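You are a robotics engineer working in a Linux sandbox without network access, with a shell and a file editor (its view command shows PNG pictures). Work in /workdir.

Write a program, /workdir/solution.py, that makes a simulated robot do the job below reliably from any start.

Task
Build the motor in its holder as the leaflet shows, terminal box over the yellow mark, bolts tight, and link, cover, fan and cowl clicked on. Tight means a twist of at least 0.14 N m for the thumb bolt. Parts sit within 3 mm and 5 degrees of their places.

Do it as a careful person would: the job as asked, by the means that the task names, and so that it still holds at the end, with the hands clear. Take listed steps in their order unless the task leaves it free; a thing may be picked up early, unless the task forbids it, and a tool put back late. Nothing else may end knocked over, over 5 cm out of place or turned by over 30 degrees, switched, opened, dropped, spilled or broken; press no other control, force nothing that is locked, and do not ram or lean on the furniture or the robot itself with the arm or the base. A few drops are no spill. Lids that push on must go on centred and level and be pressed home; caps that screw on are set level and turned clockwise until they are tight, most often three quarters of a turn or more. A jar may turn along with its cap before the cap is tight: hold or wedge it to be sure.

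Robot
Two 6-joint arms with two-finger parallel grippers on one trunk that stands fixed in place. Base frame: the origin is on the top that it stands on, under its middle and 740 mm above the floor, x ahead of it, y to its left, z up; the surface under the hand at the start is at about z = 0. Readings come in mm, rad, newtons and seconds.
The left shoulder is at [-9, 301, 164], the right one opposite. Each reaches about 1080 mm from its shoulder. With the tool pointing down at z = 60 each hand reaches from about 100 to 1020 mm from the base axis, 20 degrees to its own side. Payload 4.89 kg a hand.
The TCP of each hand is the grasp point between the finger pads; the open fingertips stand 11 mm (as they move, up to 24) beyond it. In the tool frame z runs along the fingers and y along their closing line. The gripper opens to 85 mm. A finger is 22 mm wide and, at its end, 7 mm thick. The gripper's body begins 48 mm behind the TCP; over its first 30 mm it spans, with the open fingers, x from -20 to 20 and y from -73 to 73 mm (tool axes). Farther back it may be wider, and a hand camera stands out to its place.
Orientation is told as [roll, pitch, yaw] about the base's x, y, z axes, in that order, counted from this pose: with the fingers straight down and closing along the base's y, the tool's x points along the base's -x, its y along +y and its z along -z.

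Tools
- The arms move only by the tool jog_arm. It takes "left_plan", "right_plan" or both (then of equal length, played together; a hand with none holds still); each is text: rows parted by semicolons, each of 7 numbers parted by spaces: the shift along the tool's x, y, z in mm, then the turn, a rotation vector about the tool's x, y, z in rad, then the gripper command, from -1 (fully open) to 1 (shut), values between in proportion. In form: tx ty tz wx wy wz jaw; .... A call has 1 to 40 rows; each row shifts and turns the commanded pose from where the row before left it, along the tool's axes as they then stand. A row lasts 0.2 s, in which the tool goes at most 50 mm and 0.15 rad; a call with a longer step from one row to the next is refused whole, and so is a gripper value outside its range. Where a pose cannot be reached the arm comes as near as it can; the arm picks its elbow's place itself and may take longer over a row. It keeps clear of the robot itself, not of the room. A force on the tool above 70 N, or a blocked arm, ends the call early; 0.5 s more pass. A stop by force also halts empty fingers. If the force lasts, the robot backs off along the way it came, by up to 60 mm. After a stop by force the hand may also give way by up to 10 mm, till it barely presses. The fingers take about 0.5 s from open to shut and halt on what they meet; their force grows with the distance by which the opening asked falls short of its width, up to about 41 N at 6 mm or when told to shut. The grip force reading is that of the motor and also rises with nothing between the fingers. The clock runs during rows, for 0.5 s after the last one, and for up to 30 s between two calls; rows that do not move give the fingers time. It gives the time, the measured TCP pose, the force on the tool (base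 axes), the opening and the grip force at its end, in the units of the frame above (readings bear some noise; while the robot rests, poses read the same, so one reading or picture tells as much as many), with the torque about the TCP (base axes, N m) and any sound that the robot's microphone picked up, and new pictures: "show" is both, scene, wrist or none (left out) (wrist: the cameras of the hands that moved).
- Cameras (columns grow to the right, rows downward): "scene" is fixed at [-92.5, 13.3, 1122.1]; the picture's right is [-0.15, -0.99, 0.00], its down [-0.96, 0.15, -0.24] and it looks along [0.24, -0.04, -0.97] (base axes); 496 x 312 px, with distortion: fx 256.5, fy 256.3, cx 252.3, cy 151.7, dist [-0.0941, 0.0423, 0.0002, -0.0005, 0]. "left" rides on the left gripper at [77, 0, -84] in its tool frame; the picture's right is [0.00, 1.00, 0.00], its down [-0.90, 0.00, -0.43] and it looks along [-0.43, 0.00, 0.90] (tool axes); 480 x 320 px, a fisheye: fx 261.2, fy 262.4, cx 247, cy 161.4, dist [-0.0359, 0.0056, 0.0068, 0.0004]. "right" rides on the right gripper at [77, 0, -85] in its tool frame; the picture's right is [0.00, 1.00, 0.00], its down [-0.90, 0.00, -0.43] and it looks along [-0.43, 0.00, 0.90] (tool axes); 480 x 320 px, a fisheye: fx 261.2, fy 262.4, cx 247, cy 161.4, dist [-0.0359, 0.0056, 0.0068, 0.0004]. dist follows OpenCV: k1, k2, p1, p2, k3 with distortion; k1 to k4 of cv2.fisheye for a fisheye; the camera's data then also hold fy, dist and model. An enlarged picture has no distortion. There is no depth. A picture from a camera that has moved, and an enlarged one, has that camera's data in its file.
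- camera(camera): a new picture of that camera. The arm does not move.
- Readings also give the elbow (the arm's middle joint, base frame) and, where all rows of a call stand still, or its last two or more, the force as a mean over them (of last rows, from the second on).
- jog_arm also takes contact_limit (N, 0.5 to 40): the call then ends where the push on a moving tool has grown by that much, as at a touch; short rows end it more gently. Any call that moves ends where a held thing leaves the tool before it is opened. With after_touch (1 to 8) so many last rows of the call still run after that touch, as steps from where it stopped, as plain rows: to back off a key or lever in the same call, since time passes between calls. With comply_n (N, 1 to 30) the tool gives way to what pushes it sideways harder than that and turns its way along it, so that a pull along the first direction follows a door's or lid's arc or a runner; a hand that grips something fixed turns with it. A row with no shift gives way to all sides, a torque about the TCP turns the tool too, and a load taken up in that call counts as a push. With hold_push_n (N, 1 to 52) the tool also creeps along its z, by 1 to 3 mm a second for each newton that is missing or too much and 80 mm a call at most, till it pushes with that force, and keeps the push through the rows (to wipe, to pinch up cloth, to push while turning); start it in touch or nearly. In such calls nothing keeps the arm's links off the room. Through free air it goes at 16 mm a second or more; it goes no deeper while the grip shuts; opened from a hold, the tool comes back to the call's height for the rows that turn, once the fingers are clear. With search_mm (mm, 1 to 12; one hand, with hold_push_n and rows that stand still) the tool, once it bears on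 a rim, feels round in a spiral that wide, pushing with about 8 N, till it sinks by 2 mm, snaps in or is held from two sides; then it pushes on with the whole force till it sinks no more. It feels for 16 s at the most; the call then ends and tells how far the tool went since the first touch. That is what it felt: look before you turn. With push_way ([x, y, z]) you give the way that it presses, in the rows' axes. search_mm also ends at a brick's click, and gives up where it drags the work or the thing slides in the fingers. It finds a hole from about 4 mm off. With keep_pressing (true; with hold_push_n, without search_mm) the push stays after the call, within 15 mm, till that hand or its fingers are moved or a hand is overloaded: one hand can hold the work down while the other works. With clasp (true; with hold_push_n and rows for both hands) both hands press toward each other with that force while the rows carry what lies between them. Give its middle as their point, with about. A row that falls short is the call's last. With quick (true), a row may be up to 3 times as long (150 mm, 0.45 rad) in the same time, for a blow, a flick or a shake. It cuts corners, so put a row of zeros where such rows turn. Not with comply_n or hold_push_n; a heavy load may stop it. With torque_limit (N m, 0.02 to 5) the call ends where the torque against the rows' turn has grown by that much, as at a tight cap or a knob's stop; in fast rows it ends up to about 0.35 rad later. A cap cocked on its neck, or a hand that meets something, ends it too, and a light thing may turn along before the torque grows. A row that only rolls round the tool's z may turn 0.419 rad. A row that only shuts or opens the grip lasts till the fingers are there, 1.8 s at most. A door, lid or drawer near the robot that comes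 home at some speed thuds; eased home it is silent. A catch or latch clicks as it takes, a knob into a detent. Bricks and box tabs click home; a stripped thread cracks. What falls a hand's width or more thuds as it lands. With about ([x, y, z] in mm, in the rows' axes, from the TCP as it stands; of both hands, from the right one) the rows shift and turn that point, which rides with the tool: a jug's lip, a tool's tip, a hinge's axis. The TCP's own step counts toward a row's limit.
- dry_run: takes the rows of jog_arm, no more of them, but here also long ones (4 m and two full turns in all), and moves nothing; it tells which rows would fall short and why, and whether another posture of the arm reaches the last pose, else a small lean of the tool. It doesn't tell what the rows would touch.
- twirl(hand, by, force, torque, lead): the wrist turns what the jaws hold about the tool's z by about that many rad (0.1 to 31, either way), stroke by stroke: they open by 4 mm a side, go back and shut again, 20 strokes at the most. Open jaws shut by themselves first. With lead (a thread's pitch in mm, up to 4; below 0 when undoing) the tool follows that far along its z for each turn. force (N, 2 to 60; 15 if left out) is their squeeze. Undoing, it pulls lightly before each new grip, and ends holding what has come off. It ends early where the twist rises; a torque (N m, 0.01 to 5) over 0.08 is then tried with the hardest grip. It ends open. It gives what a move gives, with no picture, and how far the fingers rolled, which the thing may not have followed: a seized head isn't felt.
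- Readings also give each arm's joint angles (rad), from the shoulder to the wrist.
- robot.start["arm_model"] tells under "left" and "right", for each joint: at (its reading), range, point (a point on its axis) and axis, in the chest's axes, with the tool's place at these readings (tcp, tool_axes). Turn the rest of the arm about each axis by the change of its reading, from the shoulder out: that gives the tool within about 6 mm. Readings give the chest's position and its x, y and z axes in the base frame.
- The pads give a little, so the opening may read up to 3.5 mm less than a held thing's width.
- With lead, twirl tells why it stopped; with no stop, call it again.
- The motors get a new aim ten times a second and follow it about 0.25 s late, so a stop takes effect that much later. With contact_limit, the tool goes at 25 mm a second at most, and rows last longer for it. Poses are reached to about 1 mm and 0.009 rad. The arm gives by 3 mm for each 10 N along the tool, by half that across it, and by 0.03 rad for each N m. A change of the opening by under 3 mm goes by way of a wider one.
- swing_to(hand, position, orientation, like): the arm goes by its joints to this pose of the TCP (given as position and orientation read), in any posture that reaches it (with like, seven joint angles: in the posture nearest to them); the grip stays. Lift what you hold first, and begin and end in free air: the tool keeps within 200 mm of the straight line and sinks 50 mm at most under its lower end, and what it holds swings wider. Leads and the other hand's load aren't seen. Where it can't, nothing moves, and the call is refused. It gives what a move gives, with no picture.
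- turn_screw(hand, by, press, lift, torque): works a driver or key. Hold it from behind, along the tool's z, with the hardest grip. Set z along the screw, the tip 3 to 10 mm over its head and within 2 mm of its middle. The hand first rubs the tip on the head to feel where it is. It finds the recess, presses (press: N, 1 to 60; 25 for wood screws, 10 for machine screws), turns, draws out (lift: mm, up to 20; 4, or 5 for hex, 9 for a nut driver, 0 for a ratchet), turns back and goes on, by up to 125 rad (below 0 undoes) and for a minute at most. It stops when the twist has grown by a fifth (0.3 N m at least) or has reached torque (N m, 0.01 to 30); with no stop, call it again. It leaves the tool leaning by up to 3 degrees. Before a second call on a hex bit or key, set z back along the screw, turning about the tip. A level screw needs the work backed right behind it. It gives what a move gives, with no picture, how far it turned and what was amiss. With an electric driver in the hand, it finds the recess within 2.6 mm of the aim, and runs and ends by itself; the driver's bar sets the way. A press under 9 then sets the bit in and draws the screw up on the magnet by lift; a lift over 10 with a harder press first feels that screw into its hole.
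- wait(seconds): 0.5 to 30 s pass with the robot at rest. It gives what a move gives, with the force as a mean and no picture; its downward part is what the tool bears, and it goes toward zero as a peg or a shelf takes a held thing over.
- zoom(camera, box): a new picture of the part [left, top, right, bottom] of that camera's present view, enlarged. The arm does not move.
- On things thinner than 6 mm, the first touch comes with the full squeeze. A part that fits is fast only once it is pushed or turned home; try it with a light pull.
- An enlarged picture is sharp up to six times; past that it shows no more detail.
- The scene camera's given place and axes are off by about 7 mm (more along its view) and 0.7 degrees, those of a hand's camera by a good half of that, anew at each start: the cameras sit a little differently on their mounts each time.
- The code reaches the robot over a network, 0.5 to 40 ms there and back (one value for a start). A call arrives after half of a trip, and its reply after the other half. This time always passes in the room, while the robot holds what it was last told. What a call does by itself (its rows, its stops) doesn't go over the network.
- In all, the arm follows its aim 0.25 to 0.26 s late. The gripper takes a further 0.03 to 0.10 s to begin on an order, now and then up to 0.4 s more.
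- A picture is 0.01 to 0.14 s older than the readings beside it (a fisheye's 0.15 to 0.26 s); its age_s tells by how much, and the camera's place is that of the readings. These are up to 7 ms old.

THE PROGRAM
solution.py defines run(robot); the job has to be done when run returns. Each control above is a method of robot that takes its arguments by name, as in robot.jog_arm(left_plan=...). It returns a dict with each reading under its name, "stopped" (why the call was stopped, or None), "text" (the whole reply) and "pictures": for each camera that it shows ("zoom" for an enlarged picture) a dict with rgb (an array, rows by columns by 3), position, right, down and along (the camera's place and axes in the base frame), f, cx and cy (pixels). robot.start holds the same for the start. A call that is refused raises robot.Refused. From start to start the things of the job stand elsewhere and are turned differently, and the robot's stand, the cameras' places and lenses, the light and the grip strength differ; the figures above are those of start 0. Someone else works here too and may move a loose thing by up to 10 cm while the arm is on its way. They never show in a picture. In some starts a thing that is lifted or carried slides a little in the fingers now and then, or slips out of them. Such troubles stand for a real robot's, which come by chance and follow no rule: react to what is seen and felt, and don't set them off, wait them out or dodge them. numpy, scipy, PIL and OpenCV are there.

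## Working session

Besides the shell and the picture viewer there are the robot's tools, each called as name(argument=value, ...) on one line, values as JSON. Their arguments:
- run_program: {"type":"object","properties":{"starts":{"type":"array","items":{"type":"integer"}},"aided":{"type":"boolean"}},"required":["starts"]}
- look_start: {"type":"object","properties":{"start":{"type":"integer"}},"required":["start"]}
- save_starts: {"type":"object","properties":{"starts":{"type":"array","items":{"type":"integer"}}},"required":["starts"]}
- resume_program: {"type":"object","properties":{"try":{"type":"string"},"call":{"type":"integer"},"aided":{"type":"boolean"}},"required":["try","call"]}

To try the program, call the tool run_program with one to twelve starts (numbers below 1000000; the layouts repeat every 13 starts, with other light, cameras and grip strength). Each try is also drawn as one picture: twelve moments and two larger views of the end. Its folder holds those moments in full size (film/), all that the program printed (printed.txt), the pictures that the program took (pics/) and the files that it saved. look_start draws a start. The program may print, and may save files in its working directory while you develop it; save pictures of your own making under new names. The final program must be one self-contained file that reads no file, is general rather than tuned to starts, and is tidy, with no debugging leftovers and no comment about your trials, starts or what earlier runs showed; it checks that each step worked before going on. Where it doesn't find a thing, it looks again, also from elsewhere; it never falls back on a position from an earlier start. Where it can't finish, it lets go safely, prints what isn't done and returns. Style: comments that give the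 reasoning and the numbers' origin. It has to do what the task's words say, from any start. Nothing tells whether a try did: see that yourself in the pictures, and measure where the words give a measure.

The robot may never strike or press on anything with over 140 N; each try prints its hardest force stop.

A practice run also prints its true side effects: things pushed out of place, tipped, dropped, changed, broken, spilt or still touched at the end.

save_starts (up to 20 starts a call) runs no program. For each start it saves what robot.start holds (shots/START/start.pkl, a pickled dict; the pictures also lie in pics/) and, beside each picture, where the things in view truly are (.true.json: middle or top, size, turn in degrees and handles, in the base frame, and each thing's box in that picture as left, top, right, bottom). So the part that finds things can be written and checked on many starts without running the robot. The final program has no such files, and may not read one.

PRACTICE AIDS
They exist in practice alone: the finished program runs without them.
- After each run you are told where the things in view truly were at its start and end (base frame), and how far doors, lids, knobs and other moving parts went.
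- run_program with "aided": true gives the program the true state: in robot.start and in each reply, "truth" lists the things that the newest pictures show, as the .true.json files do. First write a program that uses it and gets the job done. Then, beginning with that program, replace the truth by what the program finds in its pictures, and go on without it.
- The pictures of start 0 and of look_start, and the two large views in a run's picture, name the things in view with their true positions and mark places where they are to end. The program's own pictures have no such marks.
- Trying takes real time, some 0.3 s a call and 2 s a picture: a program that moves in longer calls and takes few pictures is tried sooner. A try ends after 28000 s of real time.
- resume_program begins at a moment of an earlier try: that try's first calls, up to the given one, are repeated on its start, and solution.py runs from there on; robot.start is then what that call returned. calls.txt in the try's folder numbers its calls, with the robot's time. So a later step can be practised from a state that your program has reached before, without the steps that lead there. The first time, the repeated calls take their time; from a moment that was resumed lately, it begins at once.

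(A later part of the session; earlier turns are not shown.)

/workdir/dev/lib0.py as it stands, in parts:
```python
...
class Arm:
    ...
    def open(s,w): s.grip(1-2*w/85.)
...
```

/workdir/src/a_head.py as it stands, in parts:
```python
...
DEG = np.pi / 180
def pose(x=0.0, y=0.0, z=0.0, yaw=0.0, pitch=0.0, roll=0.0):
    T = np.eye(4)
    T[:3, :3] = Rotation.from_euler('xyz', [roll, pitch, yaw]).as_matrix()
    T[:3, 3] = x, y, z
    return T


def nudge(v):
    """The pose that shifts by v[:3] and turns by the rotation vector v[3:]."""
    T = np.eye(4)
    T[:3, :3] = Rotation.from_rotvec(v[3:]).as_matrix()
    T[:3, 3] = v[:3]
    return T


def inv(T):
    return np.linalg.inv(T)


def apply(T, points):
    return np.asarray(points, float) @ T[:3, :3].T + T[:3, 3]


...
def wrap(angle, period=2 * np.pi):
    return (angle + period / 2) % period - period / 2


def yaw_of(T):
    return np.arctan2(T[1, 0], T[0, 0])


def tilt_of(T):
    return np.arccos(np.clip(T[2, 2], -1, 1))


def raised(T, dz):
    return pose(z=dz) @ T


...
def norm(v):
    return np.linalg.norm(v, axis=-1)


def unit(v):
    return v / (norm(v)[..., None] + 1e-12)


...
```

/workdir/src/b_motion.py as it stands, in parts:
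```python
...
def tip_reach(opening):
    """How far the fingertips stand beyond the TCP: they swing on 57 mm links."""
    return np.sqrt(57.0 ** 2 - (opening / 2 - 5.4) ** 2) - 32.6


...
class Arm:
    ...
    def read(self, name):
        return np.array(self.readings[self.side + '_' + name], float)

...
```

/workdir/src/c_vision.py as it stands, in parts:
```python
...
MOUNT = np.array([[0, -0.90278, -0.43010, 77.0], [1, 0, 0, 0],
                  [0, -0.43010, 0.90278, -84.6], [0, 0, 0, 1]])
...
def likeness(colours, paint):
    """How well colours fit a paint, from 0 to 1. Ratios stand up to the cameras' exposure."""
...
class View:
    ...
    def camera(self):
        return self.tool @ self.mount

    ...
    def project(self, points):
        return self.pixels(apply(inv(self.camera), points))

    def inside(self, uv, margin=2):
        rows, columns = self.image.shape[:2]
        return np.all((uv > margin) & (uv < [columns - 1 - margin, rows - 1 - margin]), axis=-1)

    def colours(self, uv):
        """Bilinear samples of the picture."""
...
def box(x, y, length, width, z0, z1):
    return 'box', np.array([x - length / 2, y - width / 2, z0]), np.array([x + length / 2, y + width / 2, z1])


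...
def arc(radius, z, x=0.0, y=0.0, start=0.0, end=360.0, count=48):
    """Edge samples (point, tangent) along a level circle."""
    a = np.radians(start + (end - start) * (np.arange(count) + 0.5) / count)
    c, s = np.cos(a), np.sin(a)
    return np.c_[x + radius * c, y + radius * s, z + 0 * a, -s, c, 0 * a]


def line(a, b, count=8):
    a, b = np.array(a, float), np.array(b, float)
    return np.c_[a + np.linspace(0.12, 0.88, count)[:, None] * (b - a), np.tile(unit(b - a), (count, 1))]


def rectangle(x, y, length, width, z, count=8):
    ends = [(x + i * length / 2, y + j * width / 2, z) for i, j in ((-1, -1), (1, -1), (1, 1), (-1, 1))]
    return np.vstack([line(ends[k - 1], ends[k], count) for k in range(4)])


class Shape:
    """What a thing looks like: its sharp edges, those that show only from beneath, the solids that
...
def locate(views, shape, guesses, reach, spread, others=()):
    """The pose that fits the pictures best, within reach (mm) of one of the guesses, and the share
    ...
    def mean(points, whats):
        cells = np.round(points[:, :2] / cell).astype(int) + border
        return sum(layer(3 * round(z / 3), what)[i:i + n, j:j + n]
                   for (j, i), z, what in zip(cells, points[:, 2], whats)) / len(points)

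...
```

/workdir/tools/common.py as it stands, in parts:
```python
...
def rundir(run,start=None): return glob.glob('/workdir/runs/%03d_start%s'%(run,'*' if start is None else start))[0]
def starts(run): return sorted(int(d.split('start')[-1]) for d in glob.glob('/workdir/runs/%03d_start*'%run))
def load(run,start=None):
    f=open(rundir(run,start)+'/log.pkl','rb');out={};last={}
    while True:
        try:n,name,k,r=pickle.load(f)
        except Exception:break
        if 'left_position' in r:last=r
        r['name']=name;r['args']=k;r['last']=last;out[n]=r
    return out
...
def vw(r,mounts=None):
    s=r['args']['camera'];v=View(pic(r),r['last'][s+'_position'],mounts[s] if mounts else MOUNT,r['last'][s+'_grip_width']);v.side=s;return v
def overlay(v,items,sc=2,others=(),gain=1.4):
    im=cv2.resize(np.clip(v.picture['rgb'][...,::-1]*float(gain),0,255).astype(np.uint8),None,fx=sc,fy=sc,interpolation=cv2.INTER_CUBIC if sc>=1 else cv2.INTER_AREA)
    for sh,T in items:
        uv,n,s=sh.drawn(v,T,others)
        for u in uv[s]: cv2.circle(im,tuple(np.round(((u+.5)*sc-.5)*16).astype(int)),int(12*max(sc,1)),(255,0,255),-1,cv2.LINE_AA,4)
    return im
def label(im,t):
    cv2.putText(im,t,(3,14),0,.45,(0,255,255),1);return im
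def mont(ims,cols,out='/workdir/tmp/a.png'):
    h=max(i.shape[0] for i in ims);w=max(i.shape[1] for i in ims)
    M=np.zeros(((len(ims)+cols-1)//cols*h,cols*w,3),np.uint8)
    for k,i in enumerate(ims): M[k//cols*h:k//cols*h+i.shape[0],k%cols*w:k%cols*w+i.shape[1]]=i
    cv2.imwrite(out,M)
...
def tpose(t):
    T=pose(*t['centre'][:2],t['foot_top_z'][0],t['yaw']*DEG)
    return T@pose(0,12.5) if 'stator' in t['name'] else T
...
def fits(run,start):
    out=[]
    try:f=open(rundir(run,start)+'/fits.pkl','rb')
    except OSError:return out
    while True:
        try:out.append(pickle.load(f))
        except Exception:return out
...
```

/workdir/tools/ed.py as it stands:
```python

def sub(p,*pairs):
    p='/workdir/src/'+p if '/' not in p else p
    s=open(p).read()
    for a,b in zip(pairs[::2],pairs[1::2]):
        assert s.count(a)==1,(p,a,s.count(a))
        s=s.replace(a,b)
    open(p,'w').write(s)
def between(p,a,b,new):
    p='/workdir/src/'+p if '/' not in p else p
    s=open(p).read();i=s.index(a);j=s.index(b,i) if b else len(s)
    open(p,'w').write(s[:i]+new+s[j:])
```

```bash
cd /workdir && export OMP_NUM_THREADS=1 OPENBLAS_NUM_THREADS=1; cat > tools/slides.py <<'E'
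exec(open('/workdir/tools/common.py').read())
cases,fitted=pickle.load(open('/workdir/tmp/slid.pkl','rb'))
def V(f): return vw(f['r'],{f['r']['args']['camera']:f['mount']})
out=[]
half=int(sys.argv[1])
for h,f in cases[half::2]:
    if not(h['t'] and f['t']):continue
    v0,v=V(h),V(f);sh=globals()[f['shape']]
    if h['t']['tilt']>20: continue
    oth=[(globals()[a],P) for a,P in f['others']];oth0=[(globals()[a],P) for a,P in h['others']]
    d=apply(inv(v.tool),f['t']['centre'])-apply(inv(v0.tool),h['t']['centre'])
    dy=wrap(f['t']['yaw']-h['t']['yaw']-(yaw_of(v.tool)-yaw_of(v0.tool))/DEG,180)
    k=1 if sh.period else 0
    T0,s0=locate([v0],sh,h['guesses'][:1],1,[1,1,.5,.03,.03,.03*k],oth0)
    E=v.tool@inv(v0.tool)@T0
    t=time.process_time()
    res={}
    res['stay']=locate([v],sh,[E],0,[.2,.2,.2,.003,.003,.003*k],oth)
    res['down']=locate([v],sh,[raised(E,-z) for z in range(0,10,2)],1,[0,0,4,0,0,0],oth)
    ray=unit(apply(E,sh.middle)-v.camera[:3,3])
    G=[pose(*ray*a)@E@pose(yaw=y*DEG) for a in range(-6,9,2) for y in ((-6,-3,0,3,6) if k else (0,))]
    res['free']=locate([v],sh,G,7,[3,3,3,0,0,.08*k],oth)
    res['tilt']=locate([v],sh,G,7,[3,3,3,.08,.08,.08*k],oth)
    R={}
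    for name,(T,s) in res.items():
        R[name]=(s,apply(inv(v.tool)@T,sh.middle)-apply(inv(v.tool)@E,sh.middle),wrap(yaw_of(T)-yaw_of(E))/DEG,tilt_of(inv(E)@T)/DEG,(inv(v.tool)@(T-E))[:3,3])
    out.append(dict(id=(f['run'],f['s'],f['n']),shape=f['shape'],d=d,dy=dy*k,tilt=f['t']['tilt']-h['t']['tilt'],s0=s0,R=R,cpu=time.process_time()-t))
pickle.dump(out,open('/workdir/tmp/sl%d.pkl'%half,'wb'))
E
python tools/slides.py 0 & python tools/slides.py 1; wait
cat > tmp/t.py <<'E'
exec(open('/workdir/tools/common.py').read())
O=sum([pickle.load(open('/workdir/tmp/sl%d.pkl'%h,'rb')) for h in(0,1)],[])
mv=lambda o:norm(o['d'])>1.45 or abs(o['dy'])>1.6 or o['tilt']>1
for sh in sorted({o['shape'] for o in O}):
    U=[o for o in O if o['shape']==sh and not mv(o)]
    print(sh,len(U),'s0 %.2f'%min(o['s0'] for o in U),'cpu %.1f'%np.mean([o['cpu'] for o in U]),'stay min %.2f'%min(o['R']['stay'][0] for o in U))
    for k in('free','tilt'):
        A=np.array([[*o['R'][k][4],o['R'][k][2],o['R'][k][3],o['R'][k][0]-o['R']['stay'][0]] for o in U])
        print('     ',k,'rms',np.sqrt((A**2).mean(0)),'max',np.abs(A).max(0))
for o in sorted(O,key=lambda o:o['shape']):
    if mv(o):
        print(o['id'],o['shape'],o['d'].round(1),'%.0f'%o['dy'],o['tilt'],'s0 %.2f'%o['s0'],'|',' | '.join('%s %.2f %s %.0f %.0f'%(k[0],r[0],r[1].round(1),r[2],r[3]) if k!='stay' else '%.2f'%r[0] for k,r in o['R'].items()))
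E
python tmp/t.py
```

```text
BEARING 29 s0 0.74 cpu 0.5 stay min 0.71
      free rms [0.26 0.02 0.35 0.   0.   0.03] max [0.56 0.06 0.79 0.   0.   0.08]
      tilt rms [0.53 0.09 0.61 0.01 0.84 0.06] max [1.16 0.19 1.27 0.02 1.49 0.18]
BOLT 21 s0 0.43 cpu 0.4 stay min 0.36
      free rms [0.72 0.09 1.08 0.   0.   0.13] max [1.06 0.19 1.71 0.   0.   0.29]
      tilt rms [0.92 0.59 0.77 0.   1.02 0.16] max [2.14 1.4  1.53 0.01 1.65 0.33]
COVER 15 s0 0.50 cpu 0.6 stay min 0.33
      free rms [0.6  0.42 0.57 0.27 0.01 0.19] max [1.79 0.74 1.28 0.56 0.02 0.41]
      tilt rms [0.56 0.38 0.48 0.16 0.79 0.24] max [1.75 0.64 1.02 0.42 1.34 0.56]
COWL 11 s0 0.60 cpu 0.5 stay min 0.63
      free rms [0.24 0.02 0.25 0.   0.   0.04] max [0.4  0.04 0.4  0.   0.   0.07]
      tilt rms [0.4  0.03 0.36 0.   0.32 0.03] max [0.56 0.06 0.61 0.   0.6  0.07]
DRIVE_SHIELD 19 s0 0.65 cpu 1.4 stay min 0.68
      free rms [0.34 0.02 0.41 0.17 0.   0.03] max [0.62 0.06 0.84 0.41 0.01 0.07]
      tilt rms [0.54 0.03 0.66 0.34 0.67 0.05] max [0.99 0.08 1.28 0.66 1.18 0.11]
FAN 12 s0 0.69 cpu 0.5 stay min 0.63
      free rms [0.23 0.02 0.32 0.   0.   0.02] max [0.44 0.05 0.68 0.   0.   0.07]
      tilt rms [0.25 0.04 0.34 0.   0.21 0.02] max [0.46 0.08 0.69 0.   0.34 0.07]
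LINK 15 s0 0.46 cpu 0.8 stay min 0.23
      free rms [1.35 0.12 1.8  0.32 0.   0.11] max [2.62 0.28 3.53 0.73 0.01 0.32]
      tilt rms [1.51 0.14 1.67 0.77 1.26 0.13] max [2.62 0.35 2.79 2.32 3.17 0.41]
REAR_SHIELD 12 s0 0.50 cpu 1.2 stay min 0.51
      free rms [0.41 0.04 0.59 0.19 0.   0.07] max [0.92 0.07 1.42 0.39 0.   0.11]
      tilt rms [0.72 0.13 0.76 0.22 0.46 0.07] max [1.25 0.32 1.38 0.45 0.85 0.15]
ROTOR 15 s0 0.60 cpu 0.5 stay min 0.45
      free rms [1.2  0.15 1.28 0.   0.   0.08] max [4.33 0.53 4.51 0.   0.   0.3 ]
      tilt rms [1.9  0.46 1.48 0.   0.57 0.09] max [5.14 1.15 4.41 0.   1.39 0.33]
SLEEVE 13 s0 0.61 cpu 0.4 stay min 0.66
      free rms [0.32 0.03 0.41 0.   0.   0.01] max [0.74 0.05 1.   0.   0.   0.02]
      tilt rms [0.43 0.05 0.48 0.   0.49 0.03] max [0.72 0.1  0.76 0.01 1.18 0.07]
STATOR 18 s0 0.76 cpu 1.0 stay min 0.78
      free rms [0.18 0.01 0.32 0.05 0.   0.04] max [0.45 0.02 0.68 0.1  0.   0.08]
      tilt rms [0.21 0.12 0.33 0.1  0.22 0.04] max [0.42 0.26 0.59 0.21 0.38 0.08]
(25, 14, 309) BEARING [-0.2 -0.  -3.7] 0 0 s0 0.87 | 0.13 | d 0.22 [-0.  -0.   3.6] 0 0 | f 0.90 [-0.4  0.  -2.8] -0 0 | t 0.90 [-0.8  0.  -2.3] 0 1
(25, 18, 68) BEARING [-0.9 -0.8 -1. ] -0 0 s0 0.88 | 0.88 | d 0.88 [-0.   0.  -0.1] 0 0 | f 0.87 [ 0.   0.  -0.1] 0 0 | t 0.93 [ 0.2  0.1 -0.3] 0 1
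(25, 14, 352) BOLT [1.1 0.  4.9] 0 0 s0 0.52 | 0.19 | d 0.64 [0.  0.  6.1] -0 0 | f 0.75 [-0.7  0.   7.2] -0 0 | t 0.85 [-0.4  0.1  7.3] 0 1
(25, 15, 302) BOLT [-0.6  0.6  1.5] 0 0 s0 0.65 | 0.32 | d 0.69 [0.  0.  1.7] 0 0 | f 0.70 [-0.4 -0.1  2.3] -0 0 | t 0.76 [-0.   0.   2.6] 0 1
(25, 15, 333) BOLT [ 4.7  0.9 -2. ] -0 8 s0 0.69 | 0.39 | d 0.44 [-0.  0. -1.] 0 0 | f 0.55 [-0.8  0.1  0.2] 0 0 | t 0.57 [-1.4  0.1  1.2] -0 0
(25, 25, 280) BOLT [-1.   0.8 -0.6] 0 0 s0 0.57 | 0.42 | d 0.67 [-0.  -0.   0.1] 0 0 | f 0.69 [-0.2  0.   0.3] 0 0 | t 0.76 [ 1.3 -0.4 -0.4] 0 2
(22, 1, 300) BOLT [ 0.1 -0.3  1.5] 0 0 s0 0.52 | 0.13 | d 0.54 [-0.  -0.   1.8] 0 0 | f 0.55 [-0.5 -0.1  2.5] 0 0 | t 0.50 [-0.3  0.   2.6] 0 0
(25, 18, 320) BOLT [-0.2 -0.5  3.9] 0 0 s0 0.51 | 0.08 | d 0.48 [-0.   0.   4.6] -0 0 | f 0.69 [-1.5 -0.1  6.4] 0 0 | t 0.71 [-0.5 -0.2  5.5] 0 1
(23, 0, 190) COVER [-0.4  0.2  0.3] 1 2 s0 0.64 | 0.66 | d 0.69 [ 0. -0. -0.] -0 0 | f 0.85 [ 0.2  0.5 -0.3] -0 0 | t 0.90 [-0.2  0.5  0.1] -0 1
(25, 19, 187) COVER [-1.  -0.8  0.7] -0 0 s0 0.44 | 0.26 | d 0.39 [-0.   0.  -1.1] 0 0 | f 0.79 [-1.7 -1.1  0.7] -0 0 | t 0.87 [-1.8 -1.1  0.8] 0 1
(25, 23, 393) COWL [ 2.8 -0.4 -0.7] 0 2 s0 0.76 | 0.31 | d 0.36 [0.  0.  0.1] 0 0 | f 0.33 [ 3.7 -0.  -2.8] 0 0 | t 0.67 [ 2.9 -0.  -2. ] -0 2
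(25, 23, 382) COWL [ 2.4 -0.7 -1.2] 0 0 s0 0.76 | 0.15 | d 0.35 [0.2 0.  0.9] -0 0 | f 0.70 [ 2.  -0.  -0.9] 0 0 | t 0.71 [ 2.3 -0.  -1.1] -0 0
(25, 23, 400) COWL [ 2.1  0.  -1.2] 0 4 s0 0.76 | 0.27 | d 0.29 [-0.1  0.  -0.2] 0 0 | f 0.29 [-0.  -0.1 -0.2] 0 0 | t 0.71 [ 2.5 -0.  -1.7] -0 3
(25, 19, 136) LINK [ 0.5 -0.6  2.3] 0 0 s0 0.49 | 0.08 | d 0.42 [-0.   0.   2.5] -0 0 | f 0.53 [-2.5 -0.3  5.8] 0 0 | t 0.56 [1.8 0.1 0.6] 1 1
(25, 15, 280) REAR_SHIELD [-0.5 -0.5  0.7] 3 0 s0 0.72 | 0.58 | d 0.57 [ 0.  0. -0.] 0 0 | f 0.81 [-0.8  0.   1.2] 3 0 | t 0.79 [-0.2 -0.   0.3] 3 1
(23, 0, 252) ROTOR [ 2.8  1.1 -3. ] 0 6 s0 0.67 | 0.41 | d 0.44 [ 0.2  0.1 -4.3] 0 0 | f 0.65 [-2.7 -0.6 -1.8] -0 0 | t 0.72 [-5.7 -0.2  2. ] 0 1
(25, 18, 156) ROTOR [-0.9 -0.3  2.5] 0 1 s0 0.76 | 0.42 | d 0.77 [-0.   0.   3.1] -0 0 | f 0.80 [0.6 0.2 2.4] -0 0 | t 0.78 [-0.1 -0.2  4.1] -0 1
(23, 0, 243) ROTOR [ 1.5  0.4 -1.7] 0 3 s0 0.67 | 0.39 | d 0.49 [ 0.1  0.  -2. ] -0 0 | f 0.71 [-3.6 -0.6  1.8] 0 0 | t 0.72 [-3.6 -0.6  1.9] 0 0
(25, 19, 228) SLEEVE [-1.2 -0.9 -0.5] 0 11 s0 0.98 | 0.08 | d 0.24 [-0.   0.  -1.6] 0 0 | f 0.37 [-3.2  0.3  2.2] 0 0 | t 0.37 [-3.1  0.3  2.2] -0 0
```

```bash
cd /workdir && export OMP_NUM_THREADS=1 OPENBLAS_NUM_THREADS=1; cat > tools/slides.py <<'E'
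exec(open('/workdir/tools/common.py').read())
cases,fitted=pickle.load(open('/workdir/tmp/slid.pkl','rb'))
def V(f): return vw(f['r'],{f['r']['args']['camera']:f['mount']})
out=[]
half=int(sys.argv[1])
for h,f in cases[half::2]:
    if not(h['t'] and f['t']):continue
    v0,v=V(h),V(f);sh=globals()[f['shape']]
    if h['t']['tilt']>20: continue
    oth=[(globals()[a],P) for a,P in f['others']];oth0=[(globals()[a],P) for a,P in h['others']]
    d=apply(inv(v.tool),f['t']['centre'])-apply(inv(v0.tool),h['t']['centre'])
    dy=wrap(f['t']['yaw']-h['t']['yaw']-(yaw_of(v.tool)-yaw_of(v0.tool))/DEG,180)
    k=1 if sh.period else 0
    t=time.process_time();R={}
    for name,sp in dict(down=[.3,.3,4,0,0,.08*k],tilt=[3,3,3,.08,.08,.08*k]).items():
        T0,s0=locate([v0],sh,h['guesses'][:1],1,sp,oth0)
        E=v.tool@inv(v0.tool)@T0
        G=[raised(E,a)@pose(yaw=y*DEG) for a in range(-8,7,2) for y in ((-6,-3,0,3,6) if k else (0,))]
        T,s=locate([v],sh,G,2*sp[0],sp,oth)
        R[name]=(s-s0,apply(inv(v.tool)@T,sh.middle)-apply(inv(v.tool)@E,sh.middle),wrap(yaw_of(T)-yaw_of(E))/DEG,tilt_of(inv(E)@T)/DEG,(inv(v.tool)@(T-E))[:3,3],s)
    out.append(dict(id=(f['run'],f['s'],f['n']),shape=f['shape'],d=d,dy=dy*k,tilt=f['t']['tilt']-h['t']['tilt'],s0=s0,R=R,cpu=time.process_time()-t))
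pickle.dump(out,open('/workdir/tmp/sl%d.pkl'%half,'wb'))
E
python tools/slides.py 0 & python tools/slides.py 1; wait
cat > tools/slrep.py <<'E'
exec(open('/workdir/tools/common.py').read())
O=sum([pickle.load(open('/workdir/tmp/sl%d.pkl'%h,'rb')) for h in(0,1)],[])
mv=lambda o:norm(o['d'])>1.45 or abs(o['dy'])>1.6 or o['tilt']>1
for sh in sorted({o['shape'] for o in O}):
    U=[o for o in O if o['shape']==sh and not mv(o)]
    for k in U[0]['R']:
        A=np.array([[*o['R'][k][4],o['R'][k][2],o['R'][k][3],o['R'][k][0]-o['R']['down'][0]] for o in U])
        print('%-6s'%sh[:6],k,'rms',np.sqrt((A**2).mean(0)),'max',np.abs(A).max(0))
for o in sorted(O,key=lambda o:o['shape']):
    if mv(o) or o['R']['tilt'][0]>o['R']['down'][0]+.15:
        print(o['id'],o['shape'],o['d'].round(1),'%.0f'%o['dy'],o['tilt'],'|',' | '.join('%s %.2f %.2f %s %.0f %.0f'%(k[0],r[5],r[0],r[1].round(1),r[2],r[3]) for k,r in o['R'].items()))
E
python tools/slrep.py
```

```text
BEARIN down rms [0.02 0.03 0.05 0.   0.   0.  ] max [0.1  0.09 0.14 0.   0.   0.  ]
BEARIN tilt rms [0.34 0.03 0.41 0.   0.37 0.02] max [0.47 0.07 0.58 0.01 0.6  0.07]
BOLT   down rms [0.02 0.16 0.09 0.   0.   0.  ] max [0.04 0.38 0.16 0.   0.   0.  ]
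BOLT   tilt rms [0.85 0.46 0.55 0.   0.58 0.06] max [1.55 0.92 1.03 0.01 0.92 0.11]
COVER  down rms [0.03 0.46 0.56 0.44 0.   0.  ] max [0.05 0.88 1.92 1.46 0.01 0.  ]
COVER  tilt rms [1.   0.38 0.84 0.15 0.86 0.12] max [2.66 0.89 2.19 0.34 1.96 0.33]
COWL   down rms [0.03 0.07 0.05 0.   0.   0.  ] max [0.05 0.14 0.13 0.   0.   0.  ]
COWL   tilt rms [0.27 0.03 0.24 0.   0.22 0.03] max [0.59 0.06 0.49 0.   0.41 0.07]
DRIVE_ down rms [0.01 0.06 0.24 0.13 0.   0.  ] max [0.03 0.24 0.74 0.3  0.01 0.  ]
DRIVE_ tilt rms [0.48 0.03 0.63 0.19 0.5  0.03] max [1.36 0.09 1.66 0.62 1.1  0.06]
FAN    down rms [0.02 0.05 0.06 0.   0.   0.  ] max [0.03 0.09 0.1  0.   0.   0.  ]
FAN    tilt rms [0.29 0.04 0.37 0.   0.18 0.02] max [0.42 0.09 0.55 0.   0.33 0.04]
LINK   down rms [0.02 0.19 0.4  1.79 0.   0.  ] max [0.04 0.39 1.44 3.55 0.   0.  ]
LINK   tilt rms [1.17 0.13 1.25 0.9  1.14 0.12] max [2.65 0.27 2.61 2.67 2.38 0.26]
REAR_S down rms [0.02 0.12 0.07 0.16 0.   0.  ] max [0.05 0.3  0.11 0.47 0.01 0.  ]
REAR_S tilt rms [0.61 0.11 0.6  0.14 0.47 0.03] max [1.04 0.24 1.06 0.35 0.76 0.07]
ROTOR  down rms [0.02 0.17 0.11 0.   0.   0.  ] max [0.03 0.48 0.24 0.   0.   0.  ]
ROTOR  tilt rms [2.18 0.63 1.46 0.   0.61 0.09] max [5.36 1.62 3.52 0.01 1.28 0.28]
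SLEEVE down rms [0.02 0.05 0.06 0.   0.   0.  ] max [0.04 0.19 0.12 0.   0.   0.  ]
SLEEVE tilt rms [0.2  0.03 0.24 0.   0.24 0.05] max [0.37 0.05 0.43 0.   0.52 0.11]
STATOR down rms [0.02 0.12 0.16 0.08 0.   0.  ] max [0.07 0.35 0.62 0.29 0.01 0.  ]
STATOR tilt rms [0.24 0.05 0.26 0.04 0.17 0.03] max [0.89 0.11 0.83 0.09 0.53 0.07]
(25, 14, 309) BEARING [-0.2 -0.  -3.7] 0 0 | d 0.87 0.01 [-0.   0.  -3.3] 0 0 | t 0.90 0.03 [-0.8  0.  -2.3] 0 1
(25, 18, 68) BEARING [-0.9 -0.8 -1. ] -0 0 | d 0.79 0.01 [-0.  0. -0.] 0 0 | t 0.93 0.00 [ 0.   0.  -0.1] -0 0
(25, 14, 352) BOLT [1.1 0.  4.9] 0 0 | d 0.74 0.13 [0.  0.  5.9] -0 0 | t 0.84 0.07 [ 0.  -0.2  6.1] -0 0
(25, 15, 302) BOLT [-0.6  0.6  1.5] 0 0 | d 0.68 0.08 [0.  0.  1.6] -0 0 | t 0.84 -0.02 [ 0.6 -0.3  1.2] -0 1
(25, 15, 333) BOLT [ 4.7  0.9 -2. ] -0 8 | d 0.38 -0.33 [-0.  0. -1.] -0 0 | t 0.59 -0.22 [-0.5 -0.3  0.1] -0 1
(25, 25, 280) BOLT [-1.   0.8 -0.6] 0 0 | d 0.57 0.01 [-0.   0.   0.1] 0 0 | t 0.83 0.02 [ 0.9  0.  -0.5] 0 1
(22, 1, 300) BOLT [ 0.1 -0.3  1.5] 0 0 | d 0.57 0.11 [-0.   0.1  1.9] 0 0 | t 0.52 -0.06 [ 0.7 -0.3  1.5] -0 1
(25, 18, 320) BOLT [-0.2 -0.5  3.9] 0 0 | d 0.46 -0.03 [-0.1 -0.7  4.6] 0 0 | t 0.71 -0.02 [-0.  -0.2  4.9] 0 1
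(23, 0, 190) COVER [-0.4  0.2  0.3] 1 2 | d 0.52 0.17 [ 0.   0.1 -0.9] 0 0 | t 0.90 0.19 [-2.2 -0.2  2.1] 0 2
(25, 19, 187) COVER [-1.  -0.8  0.7] -0 0 | d 0.68 0.20 [-0.  -0.1 -1.2] 0 0 | t 0.96 0.24 [-1.7 -0.9  1.7] -0 1
(25, 23, 393) COWL [ 2.8 -0.4 -0.7] 0 2 | d 0.38 -0.36 [ 0. -0.  0.] 0 0 | t 0.68 -0.07 [ 2.5 -0.  -1.6] -0 2
(25, 23, 382) COWL [ 2.4 -0.7 -1.2] 0 0 | d 0.38 -0.36 [0.2 0.2 0.9] 0 0 | t 0.71 -0.04 [ 2.4 -0.  -1.3] -0 0
(25, 23, 400) COWL [ 2.1  0.  -1.2] 0 4 | d 0.31 -0.43 [-0.1 -0.  -0.2] -0 0 | t 0.41 -0.34 [ 0.4 -0.1 -0.3] -0 2
(23, 6, 111) LINK [ 0.5 -0.2  0.7] 1 0 | d 0.53 0.01 [-0.  -0.4  1.4] 4 0 | t 0.69 0.18 [ 1.  -0.2  0.5] 1 1
(25, 14, 220) LINK [ 0.2  0.2 -0.3] 1 0 | d 0.49 0.02 [-0.   0.4 -0.3] -3 0 | t 0.63 0.28 [ 1.  -0.2 -1.6] 3 1
(25, 13, 200) LINK [-0.2 -0.4 -0.4] 0 1 | d 0.53 0.01 [-0.   0.3  0.1] -3 0 | t 0.66 0.21 [0.1 0.  0. ] 2 1
(25, 19, 136) LINK [ 0.5 -0.6  2.3] 0 0 | d 0.45 -0.05 [ 0.  -0.3  2.8] 3 0 | t 0.68 0.17 [1.8 0.  0.7] 0 2
(25, 15, 280) REAR_SHIELD [-0.5 -0.5  0.7] 3 0 | d 0.75 0.03 [-0.1 -0.   0.1] 3 0 | t 0.79 0.08 [-0.8 -0.   1.1] 3 0
(23, 0, 233) ROTOR [0.8 0.7 0.4] -0 1 | d 0.54 -0.15 [ 0. -0.  0.] -0 0 | t 0.79 0.14 [-4.4 -0.9  3.5] 0 1
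(23, 0, 252) ROTOR [ 2.8  1.1 -3. ] 0 6 | d 0.53 -0.16 [ 0.2 -0.2 -4.6] -0 0 | t 0.68 0.02 [-4.2 -0.7 -0.8] -0 0
(25, 18, 156) ROTOR [-0.9 -0.3  2.5] 0 1 | d 0.76 -0.09 [0.  0.  2.8] 0 0 | t 0.79 0.01 [-0.3 -0.2  3.4] 0 0
(23, 0, 243) ROTOR [ 1.5  0.4 -1.7] 0 3 | d 0.44 -0.24 [ 0.1 -0.2 -2. ] -0 0 | t 0.74 0.09 [-3.4 -0.8  1.4] -0 0
(25, 19, 228) SLEEVE [-1.2 -0.9 -0.5] 0 11 | d 0.29 -0.69 [-0.   0.1 -1.6] -0 0 | t 0.39 -0.59 [-2.7  0.3  1.7] -0 0
```

```bash
cd /workdir && export OMP_NUM_THREADS=1 OPENBLAS_NUM_THREADS=1; python - <<'E'
exec(open('tools/ed.py').read())
s=open('tools/slides.py').read()
a=s.index("    for name,sp in");b=s.index("        R[name]=")
s=s[:a]+'''    w=v0.opening;k=k*(w>50)
    for name,sp in dict(down=[.3,.3,4,0,0,.08*k],tilt=[w/20,w/20,3,.03,.03,.08*k]).items():
        T0,s0=locate([v0],sh,h['guesses'][:1],1,sp,oth0)
        E=v.tool@inv(v0.tool)@T0
        P=v.tool@pose(z=tip_reach(w)-8)
        G=[raised(P@pose(pitch=p*DEG)@inv(P)@E,a)@pose(yaw=y*DEG) for a in range(-8,7,2) for y in ((-6,-3,0,3,6) if k else (0,)) for p in (range(-9,10,3) if sp[3] else (0,))]
        T,s=locate([v],sh,G,1+2*sp[0],sp,oth)
'''+s[b:]
open('tools/slides.py','w').write(s)
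E
python tools/slides.py 0 & python tools/slides.py 1; wait; python tools/slrep.py | grep -v -E '^(BEARIN|FAN|SLEEVE|COWL|STATOR) '; python -c "
import pickle;O=pickle.load(open('tmp/sl0.pkl','rb'));print({o['shape']:round(o['cpu'],1) for o in O})"
```

```text
BOLT   down rms [0.02 0.17 0.12 0.   0.   0.  ] max [0.05 0.38 0.31 0.   0.   0.  ]
BOLT   tilt rms [2.46 0.27 0.39 0.01 2.04 0.09] max [4.01 0.58 0.96 0.02 3.16 0.17]
COVER  down rms [0.02 0.43 0.57 0.   0.   0.  ] max [0.05 0.89 1.94 0.   0.   0.  ]
COVER  tilt rms [1.73 0.56 0.97 0.01 2.2  0.15] max [6.32 1.17 3.11 0.03 7.02 0.35]
DRIVE_ down rms [0.02 0.1  0.24 0.1  0.   0.  ] max [0.04 0.24 0.73 0.3  0.   0.  ]
DRIVE_ tilt rms [0.41 0.02 0.44 0.11 0.16 0.03] max [1.   0.03 1.26 0.31 0.36 0.08]
LINK   down rms [0.03 0.02 0.4  0.   0.   0.  ] max [0.08 0.04 1.42 0.   0.   0.  ]
LINK   tilt rms [1.27 0.02 0.52 0.   3.31 0.1 ] max [2.33 0.04 1.17 0.01 6.19 0.2 ]
REAR_S down rms [0.02 0.13 0.08 0.12 0.   0.  ] max [0.05 0.3  0.15 0.23 0.   0.  ]
REAR_S tilt rms [0.47 0.06 0.64 0.12 0.13 0.05] max [0.74 0.11 1.   0.24 0.2  0.11]
ROTOR  down rms [0.02 0.13 0.1  0.   0.   0.  ] max [0.03 0.24 0.2  0.   0.   0.  ]
ROTOR  tilt rms [1.67 0.3  0.47 0.01 1.12 0.06] max [4.64 0.86 1.29 0.03 3.08 0.14]
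(25, 14, 309) BEARING [-0.2 -0.  -3.7] 0 0 | d 0.88 0.02 [-0.1  0.  -3.3] 0 0 | t 0.89 0.02 [-0.4  0.  -2.9] 0 0
(25, 18, 68) BEARING [-0.9 -0.8 -1. ] -0 0 | d 0.79 0.01 [-0.  0. -0.] 0 0 | t 0.92 0.04 [-0.  0.  0.] 0 0
(23, 7, 289) BOLT [ 0.2 -0.6 -0.4] -0 1 | d 0.56 -0.02 [-0.  -0.2 -0.1] 0 0 | t 0.74 0.16 [-0.5 -0.2  1. ] 0 0
(25, 14, 352) BOLT [1.1 0.  4.9] 0 0 | d 0.74 0.13 [0.  0.  5.9] -0 0 | t 0.75 0.12 [-0.3 -0.   6.4] 0 0
(25, 15, 302) BOLT [-0.6  0.6  1.5] 0 0 | d 0.68 0.08 [0.  0.  1.6] -0 0 | t 0.76 0.06 [ 0.1 -0.   1.6] 0 0
(25, 15, 333) BOLT [ 4.7  0.9 -2. ] -0 8 | d 0.38 -0.33 [-0.  0. -1.] -0 0 | t 0.68 -0.02 [ 5.1  0.2 -1.5] -0 9
(25, 25, 280) BOLT [-1.   0.8 -0.6] 0 0 | d 0.57 0.01 [-0.   0.   0.1] 0 0 | t 0.72 0.12 [ 1.5 -0.   0.3] 0 3
(22, 1, 300) BOLT [ 0.1 -0.3  1.5] 0 0 | d 0.52 0.06 [0.  0.1 1.8] 0 0 | t 0.55 -0.04 [ 0.1 -0.   1.7] 0 0
(25, 18, 320) BOLT [-0.2 -0.5  3.9] 0 0 | d 0.51 0.02 [-0.1 -0.6  4.6] 0 0 | t 0.69 0.06 [-0.5 -0.3  5.3] 0 0
(25, 22, 230) BOLT [-0.5 -0.3 -0.4] 0 0 | d 0.56 0.05 [-0.  -0.   0.1] 0 0 | t 0.74 0.21 [ 1.2 -0.1  0.8] 0 3
(23, 0, 190) COVER [-0.4  0.2  0.3] 0 2 | d 0.54 0.18 [-0.   0.1 -0.9] 0 0 | t 0.90 0.10 [ 0.1  0.6 -0.1] -0 0
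(25, 19, 187) COVER [-1.  -0.8  0.7] -0 0 | d 0.66 0.19 [-0.  -0.2 -1.2] 0 0 | t 0.83 0.21 [-0.9 -1.5  0.8] -0 1
(25, 14, 244) COVER [0.2 0.7 0.4] 0 0 | d 0.47 0.07 [ 0.  -0.4 -1.9] 0 0 | t 0.94 0.31 [-1.6  0.5  1.5] 0 2
(25, 18, 135) COVER [ 0.1 -0.4  0.4] -0 0 | d 0.52 -0.14 [-0.  -0.1  0. ] 0 0 | t 0.96 0.03 [-0.2 -0.   0.2] -0 0
(25, 23, 393) COWL [ 2.8 -0.4 -0.7] 0 2 | d 0.38 -0.36 [ 0.  -0.2  0. ] -0 0 | t 0.68 -0.06 [ 2.4 -0.  -1.5] -0 2
(25, 23, 382) COWL [ 2.4 -0.7 -1.2] 0 0 | d 0.38 -0.36 [0.2 0.2 0.9] 0 0 | t 0.71 -0.03 [ 2.6 -0.  -1.4] -0 0
(25, 23, 400) COWL [ 2.1  0.  -1.2] 0 4 | d 0.31 -0.43 [-0.1 -0.  -0.2] -0 0 | t 0.41 -0.33 [ 1.2  0.  -0.5] -0 5
(22, 9, 120) LINK [-0.1 -0.  -0.6] -0 0 | d 0.50 -0.01 [ 0. -0. -0.] 0 0 | t 0.65 0.14 [ 1.  0. -0.] 0 6
(25, 14, 220) LINK [ 0.2  0.2 -0.3] 0 0 | d 0.47 -0.00 [-0.   0.  -0.4] 0 0 | t 0.67 0.19 [ 1.2  0.  -0.6] -0 6
(25, 13, 200) LINK [-0.2 -0.4 -0.4] 0 1 | d 0.53 0.01 [-0.   0.   0.1] 0 0 | t 0.70 0.19 [ 1.1  0.  -0.9] -0 3
(25, 19, 136) LINK [ 0.5 -0.6  2.3] 0 0 | d 0.43 -0.07 [-0.  -0.1  3. ] 0 0 | t 0.59 0.09 [ 0.7 -0.   2. ] -0 3
(25, 15, 280) REAR_SHIELD [-0.5 -0.5  0.7] 3 0 | d 0.75 0.03 [-0.1 -0.3  0.1] 3 0 | t 0.79 0.07 [-0.7 -0.   1.1] 3 0
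(23, 0, 252) ROTOR [ 2.8  1.1 -3. ] 0 6 | d 0.53 -0.16 [ 0.2 -0.2 -4.5] -0 0 | t 0.64 -0.02 [ 0.1 -0.2 -4.7] 0 0
(25, 18, 156) ROTOR [-0.9 -0.3  2.5] 0 1 | d 0.75 -0.10 [0.  0.  2.8] 0 0 | t 0.84 -0.02 [-0.  -0.2  2.6] -0 0
(23, 0, 243) ROTOR [ 1.5  0.4 -1.7] 0 3 | d 0.44 -0.24 [ 0.1 -0.2 -2. ] -0 0 | t 0.57 -0.09 [-3.   0.  -4.5] -0 6
(25, 19, 228) SLEEVE [-1.2 -0.9 -0.5] 0 11 | d 0.29 -0.69 [-0.   0.1 -1.6] -0 0 | t 0.70 -0.28 [-0.7  0.  -1. ] 0 11
(25, 14, 288) SLEEVE [-0.4  0.8 -0.3] -0 0 | d 0.48 0.02 [-0.  -0.2 -0.1] 0 0 | t 0.86 0.20 [-0.4 -0.   0.5] 0 0
{'DRIVE_SHIELD': 3.9, 'STATOR': 2.9, 'COVER': 0.5, 'ROTOR': 0.7, 'BEARING': 0.8, 'BOLT': 0.5, 'FAN': 0.6, 'LINK': 0.5, 'SLEEVE': 0.6, 'REAR_SHIELD': 3.4, 'COWL': 0.8}
```

```bash
cd /workdir && export OMP_NUM_THREADS=1 OPENBLAS_NUM_THREADS=1; cat > tmp/t.py <<'E'
exec(open('/workdir/tools/common.py').read())
ims=[]
for s in (13,18,25,11):
    L=load(25,s);Z=[n for n,r in L.items() if r['name']=='zoom']
    print(s,Z[:12],[t for t in L[Z[1]]['truth']+L[Z[0]]['truth'] if 'leaf' in t['name']][:1])
    for n in ((Z[1],Z[9]) if s!=11 else (Z[0],Z[8])):
        ims.append(label(overlay(vw(L[n]),[],0.8,gain=1.1),'%d #%d'%(s,n)))
mont(ims,4)
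E
python tmp/t.py
```

```text
13 [6, 7, 9, 10, 12, 14, 16, 18, 23, 24, 26, 27] []
18 [6, 7, 9, 10, 12, 14, 16, 18, 23, 24, 26, 27] [{'name': 'leaflet', 'centre': [478.0, -57.0, 133.0], 'size': [420.0, 193.0, 265.0], 'yaw': -77.0, 'tilt': 0, 'foot_top_z': [0.0, 265.0]}]
25 [6, 7, 9, 10, 12, 14, 16, 18, 23, 24, 26, 27] [{'name': 'leaflet', 'centre': [459.0, -98.0, 133.0], 'size': [420.0, 193.0, 265.0], 'yaw': -96.0, 'tilt': 0, 'foot_top_z': [0.0, 265.0]}]
11 [6, 7, 9, 10, 12, 14, 16, 18, 23, 24, 26, 27] []
```

View /workdir/tmp/a.png

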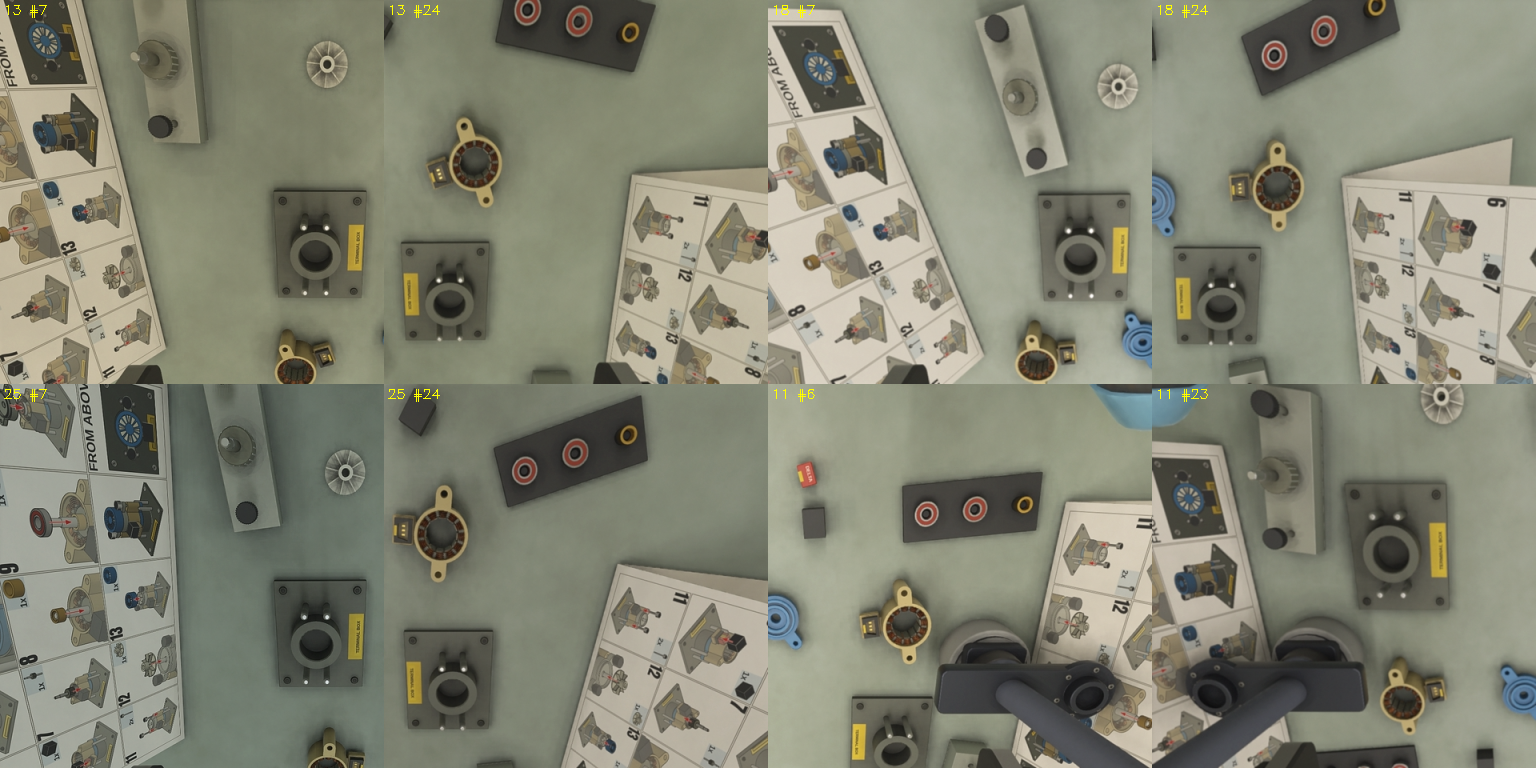

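```bash
cd /workdir && export OMP_NUM_THREADS=1 OPENBLAS_NUM_THREADS=1; cat > tmp/t.py <<'E'
exec(open('/workdir/tools/common.py').read())
ims=[]
for s,n in ((25,7),(25,24),(18,24)):
    L=load(25,s);F=fits(25,s);M={L[f['n']]['args']['camera']:f['mount'] for f in F}
    t=[t for t in L[7]['truth'] if 'leaf' in t['name']][0]
    T=tpose(t)@pose(0,-96.5,2,roll=54*DEG)
    v=vw(L[n],M)
    g=np.dstack(np.meshgrid(np.arange(-250,250),np.arange(250,-30,-1),[0])).astype(float)
    im=cv2.remap(v.image,np.float32(v.project(apply(T,g))),None,cv2.INTER_LINEAR)
    im=np.clip(im[...,::-1]*1.2,0,255).astype(np.uint8).copy()
    for x in range(-200,201,50):
        for y in range(0,201,50): cv2.circle(im,(x+250,250-y),1,(255,0,255),-1)
    ims.append(im)
mont(ims,3)
E
python tmp/t.py
```

```text
(no output)
```

View /workdir/tmp/a.png

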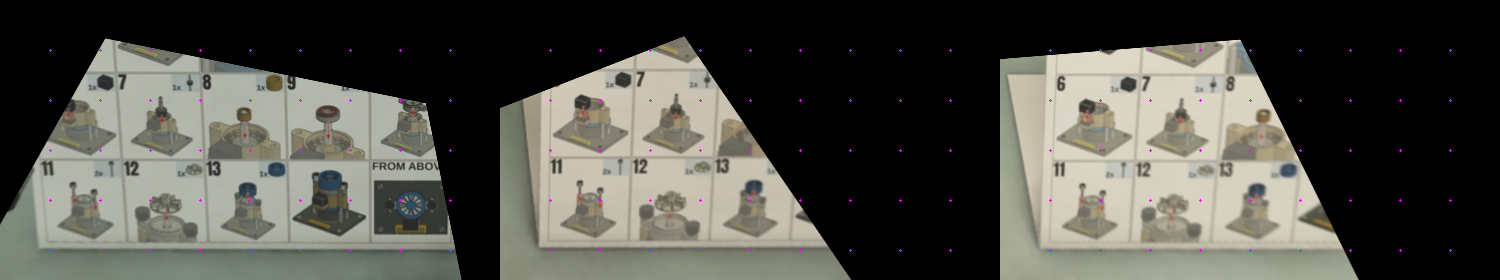

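```bash
cd /workdir && export OMP_NUM_THREADS=1 OPENBLAS_NUM_THREADS=1; cat > tmp/t.py <<'E'
exec(open('/workdir/tools/common.py').read())
LEAF=Shape(360,'grey',arc(1,0),[line((-270,s,0),(270,s,0),30) for s in (0,89,176)]+[line((x,-15,0),(x,190,0),10) for x in (-210,-122,-41,41,122,210)]+[rectangle(161,40,74,56,0,6)],[box(0,162,436,340,-12,6)])
for run,s in [(25,s) for s in starts(25)]+[(24,7),(24,9),(24,11)]:
    L=load(run,s);F=fits(run,s);M={L[f['n']]['args']['camera']:f['mount'] for f in F}
    for l in open(rundir(run,s)+'/out.txt'):
        if l.startswith('  CAL'): M[l.split()[1]]=MOUNT@nudge(np.array(l.split('[')[1].split(']')[0].split(),float)/[1,1,1,57.3,57.3,57.3])
    H=F[-1]['holder']
    t=[t for r in L.values() for t in r.get('truth',[]) if 'leaf' in t['name']][0]
    Z=[n for n,r in L.items() if r['name']=='zoom']
    V=[vw(L[Z[i]],M) for i in (0,1,2,3,8,9,10,11)]
    t0=time.process_time()
    V=[v for v in V if v.inside(v.project(apply(H,[0,210,0])),40)]
    G=[H@pose(x,y,2,a*DEG,roll=55*DEG) for x in range(-100,101,50) for y in (150,200,250) for a in range(-21,22,3)]
    T,sh=locate(V,LEAF,G,28,[15,15,0,0,0,.03])
    print(s,len(V),'share %.2f'%sh,(inv(tpose(t)@pose(0,-96.5))@T)[:3,3].round(1),round(wrap(yaw_of(T)/DEG-t['yaw'],360),1),(inv(H)@T)[:2,3].round(),'cpu %.1f'%(time.process_time()-t0))
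    by={}
    for f in F:
        if f['why']=='inspect': by.setdefault(f['n'],[]).append(f)
    for n,fs in by.items():
        f=max(fs,key=lambda f:f['share']);sh=globals()[f['shape']]
        vs=[vw(L[k],M) for k in f['ns']]
        print('     inspect',f['part'],apply(f['T'],sh.middle).round(),'%.0f'%(tilt_of(f['T'])/DEG),'%.2f'%f['share'],'paint',np.round([likeness(v.colours(v.project(apply(f['T'],sh.spots))),sh.paint).mean() for v in vs],2))
E
timeout 560 python tmp/t.py
```

```text
11 2 share 0.00 [222.1 -15.    2. ] -21.0 [117. 157.] cpu 0.5
13 2 share 0.00 [ 56.6 -66.3   2. ] -24.2 [118. 158.] cpu 0.4
     inspect stator [281. 128.  20.] 0 0.91 paint [1.   1.   0.99 1.  ]
     inspect link [260. 123.  11.] 1 0.78 paint [1.   1.   1.   0.94]
14 2 share 0.00 [171.5 -41.1   2. ] -15.0 [115. 155.] cpu 0.4
     inspect link [156.  21.  58.] 0 0.95 paint [0. 0. 0. 0.]
     inspect link [159.  23.  56.] 0 0.63 paint [0. 0. 0. 0.]
     inspect link [91. 82. 10.] 178 0.65 paint [0.63 0.5  0.88 0.62]
15 2 share 0.00 [127.8 -57.1   2. ] -18.9 [118. 158.] cpu 0.4
     inspect drive shield [197. -32.  60.] 0 0.77 paint [1. 1. 1. 1.]
16 2 share 0.00 [165.8 -42.1   2. ] -14.8 [119. 158.] cpu 0.4
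     inspect stator [315. 126.  19.] 0 0.91 paint [0.99 0.99 1.   0.98]
17 2 share 0.00 [123.3 -80.7   2. ] -21.8 [119. 157.] cpu 0.4
18 2 share 0.00 [ 62.6 -43.5   2. ] -31.2 [119. 158.] cpu 0.4
     inspect second bearing [204.  77. -13.] 1 0.42 paint [0.   0.53 0.26 0.72]
     inspect second bearing [252. 247.   9.] 0 0.23 paint [0. 0. 0. 0.]
     inspect second bearing [207.  70.   3.] 0 0.72 paint [1. 1. 1. 1.]
19 2 share 0.00 [ 90.4 -57.1   2. ] -23.2 [116. 156.] cpu 0.4
     inspect first bearing [243. 342.  16.] 1 0.83 paint [1. 1. 1. 1.]
21 2 share 0.00 [ 33.8 -52.8   2. ] -25.4 [112. 153.] cpu 0.4
22 2 share 0.00 [138.4 -76.7   2. ] 13.2 [116. 157.] cpu 0.4
     inspect fan [ 228. -125.    9.] 0 0.94 paint [1. 1. 1. 1.]
     inspect cowl [ 124. -279.   13.] 0 0.77 paint [1.   1.   1.   0.98]
23 2 share 0.00 [100.8 -58.3   2. ] -22.8 [120. 159.] cpu 0.4
     inspect cowl [ 413. -202.   12.] 92 0.46 paint [0.06 0.   0.   0.  ]
25 2 share 0.00 [60.5 -0.8  2. ] -14.7 [119. 157.] cpu 0.4
7 2 share 0.00 [189.4 -16.6   2. ] -17.0 [113. 154.] cpu 0.4
9 2 share 0.00 [139.5 -77.6   2. ] 12.9 [116. 157.] cpu 0.4
11 2 share 0.00 [222.6 -15.3   2. ] -21.2 [117. 157.] cpu 0.4
```

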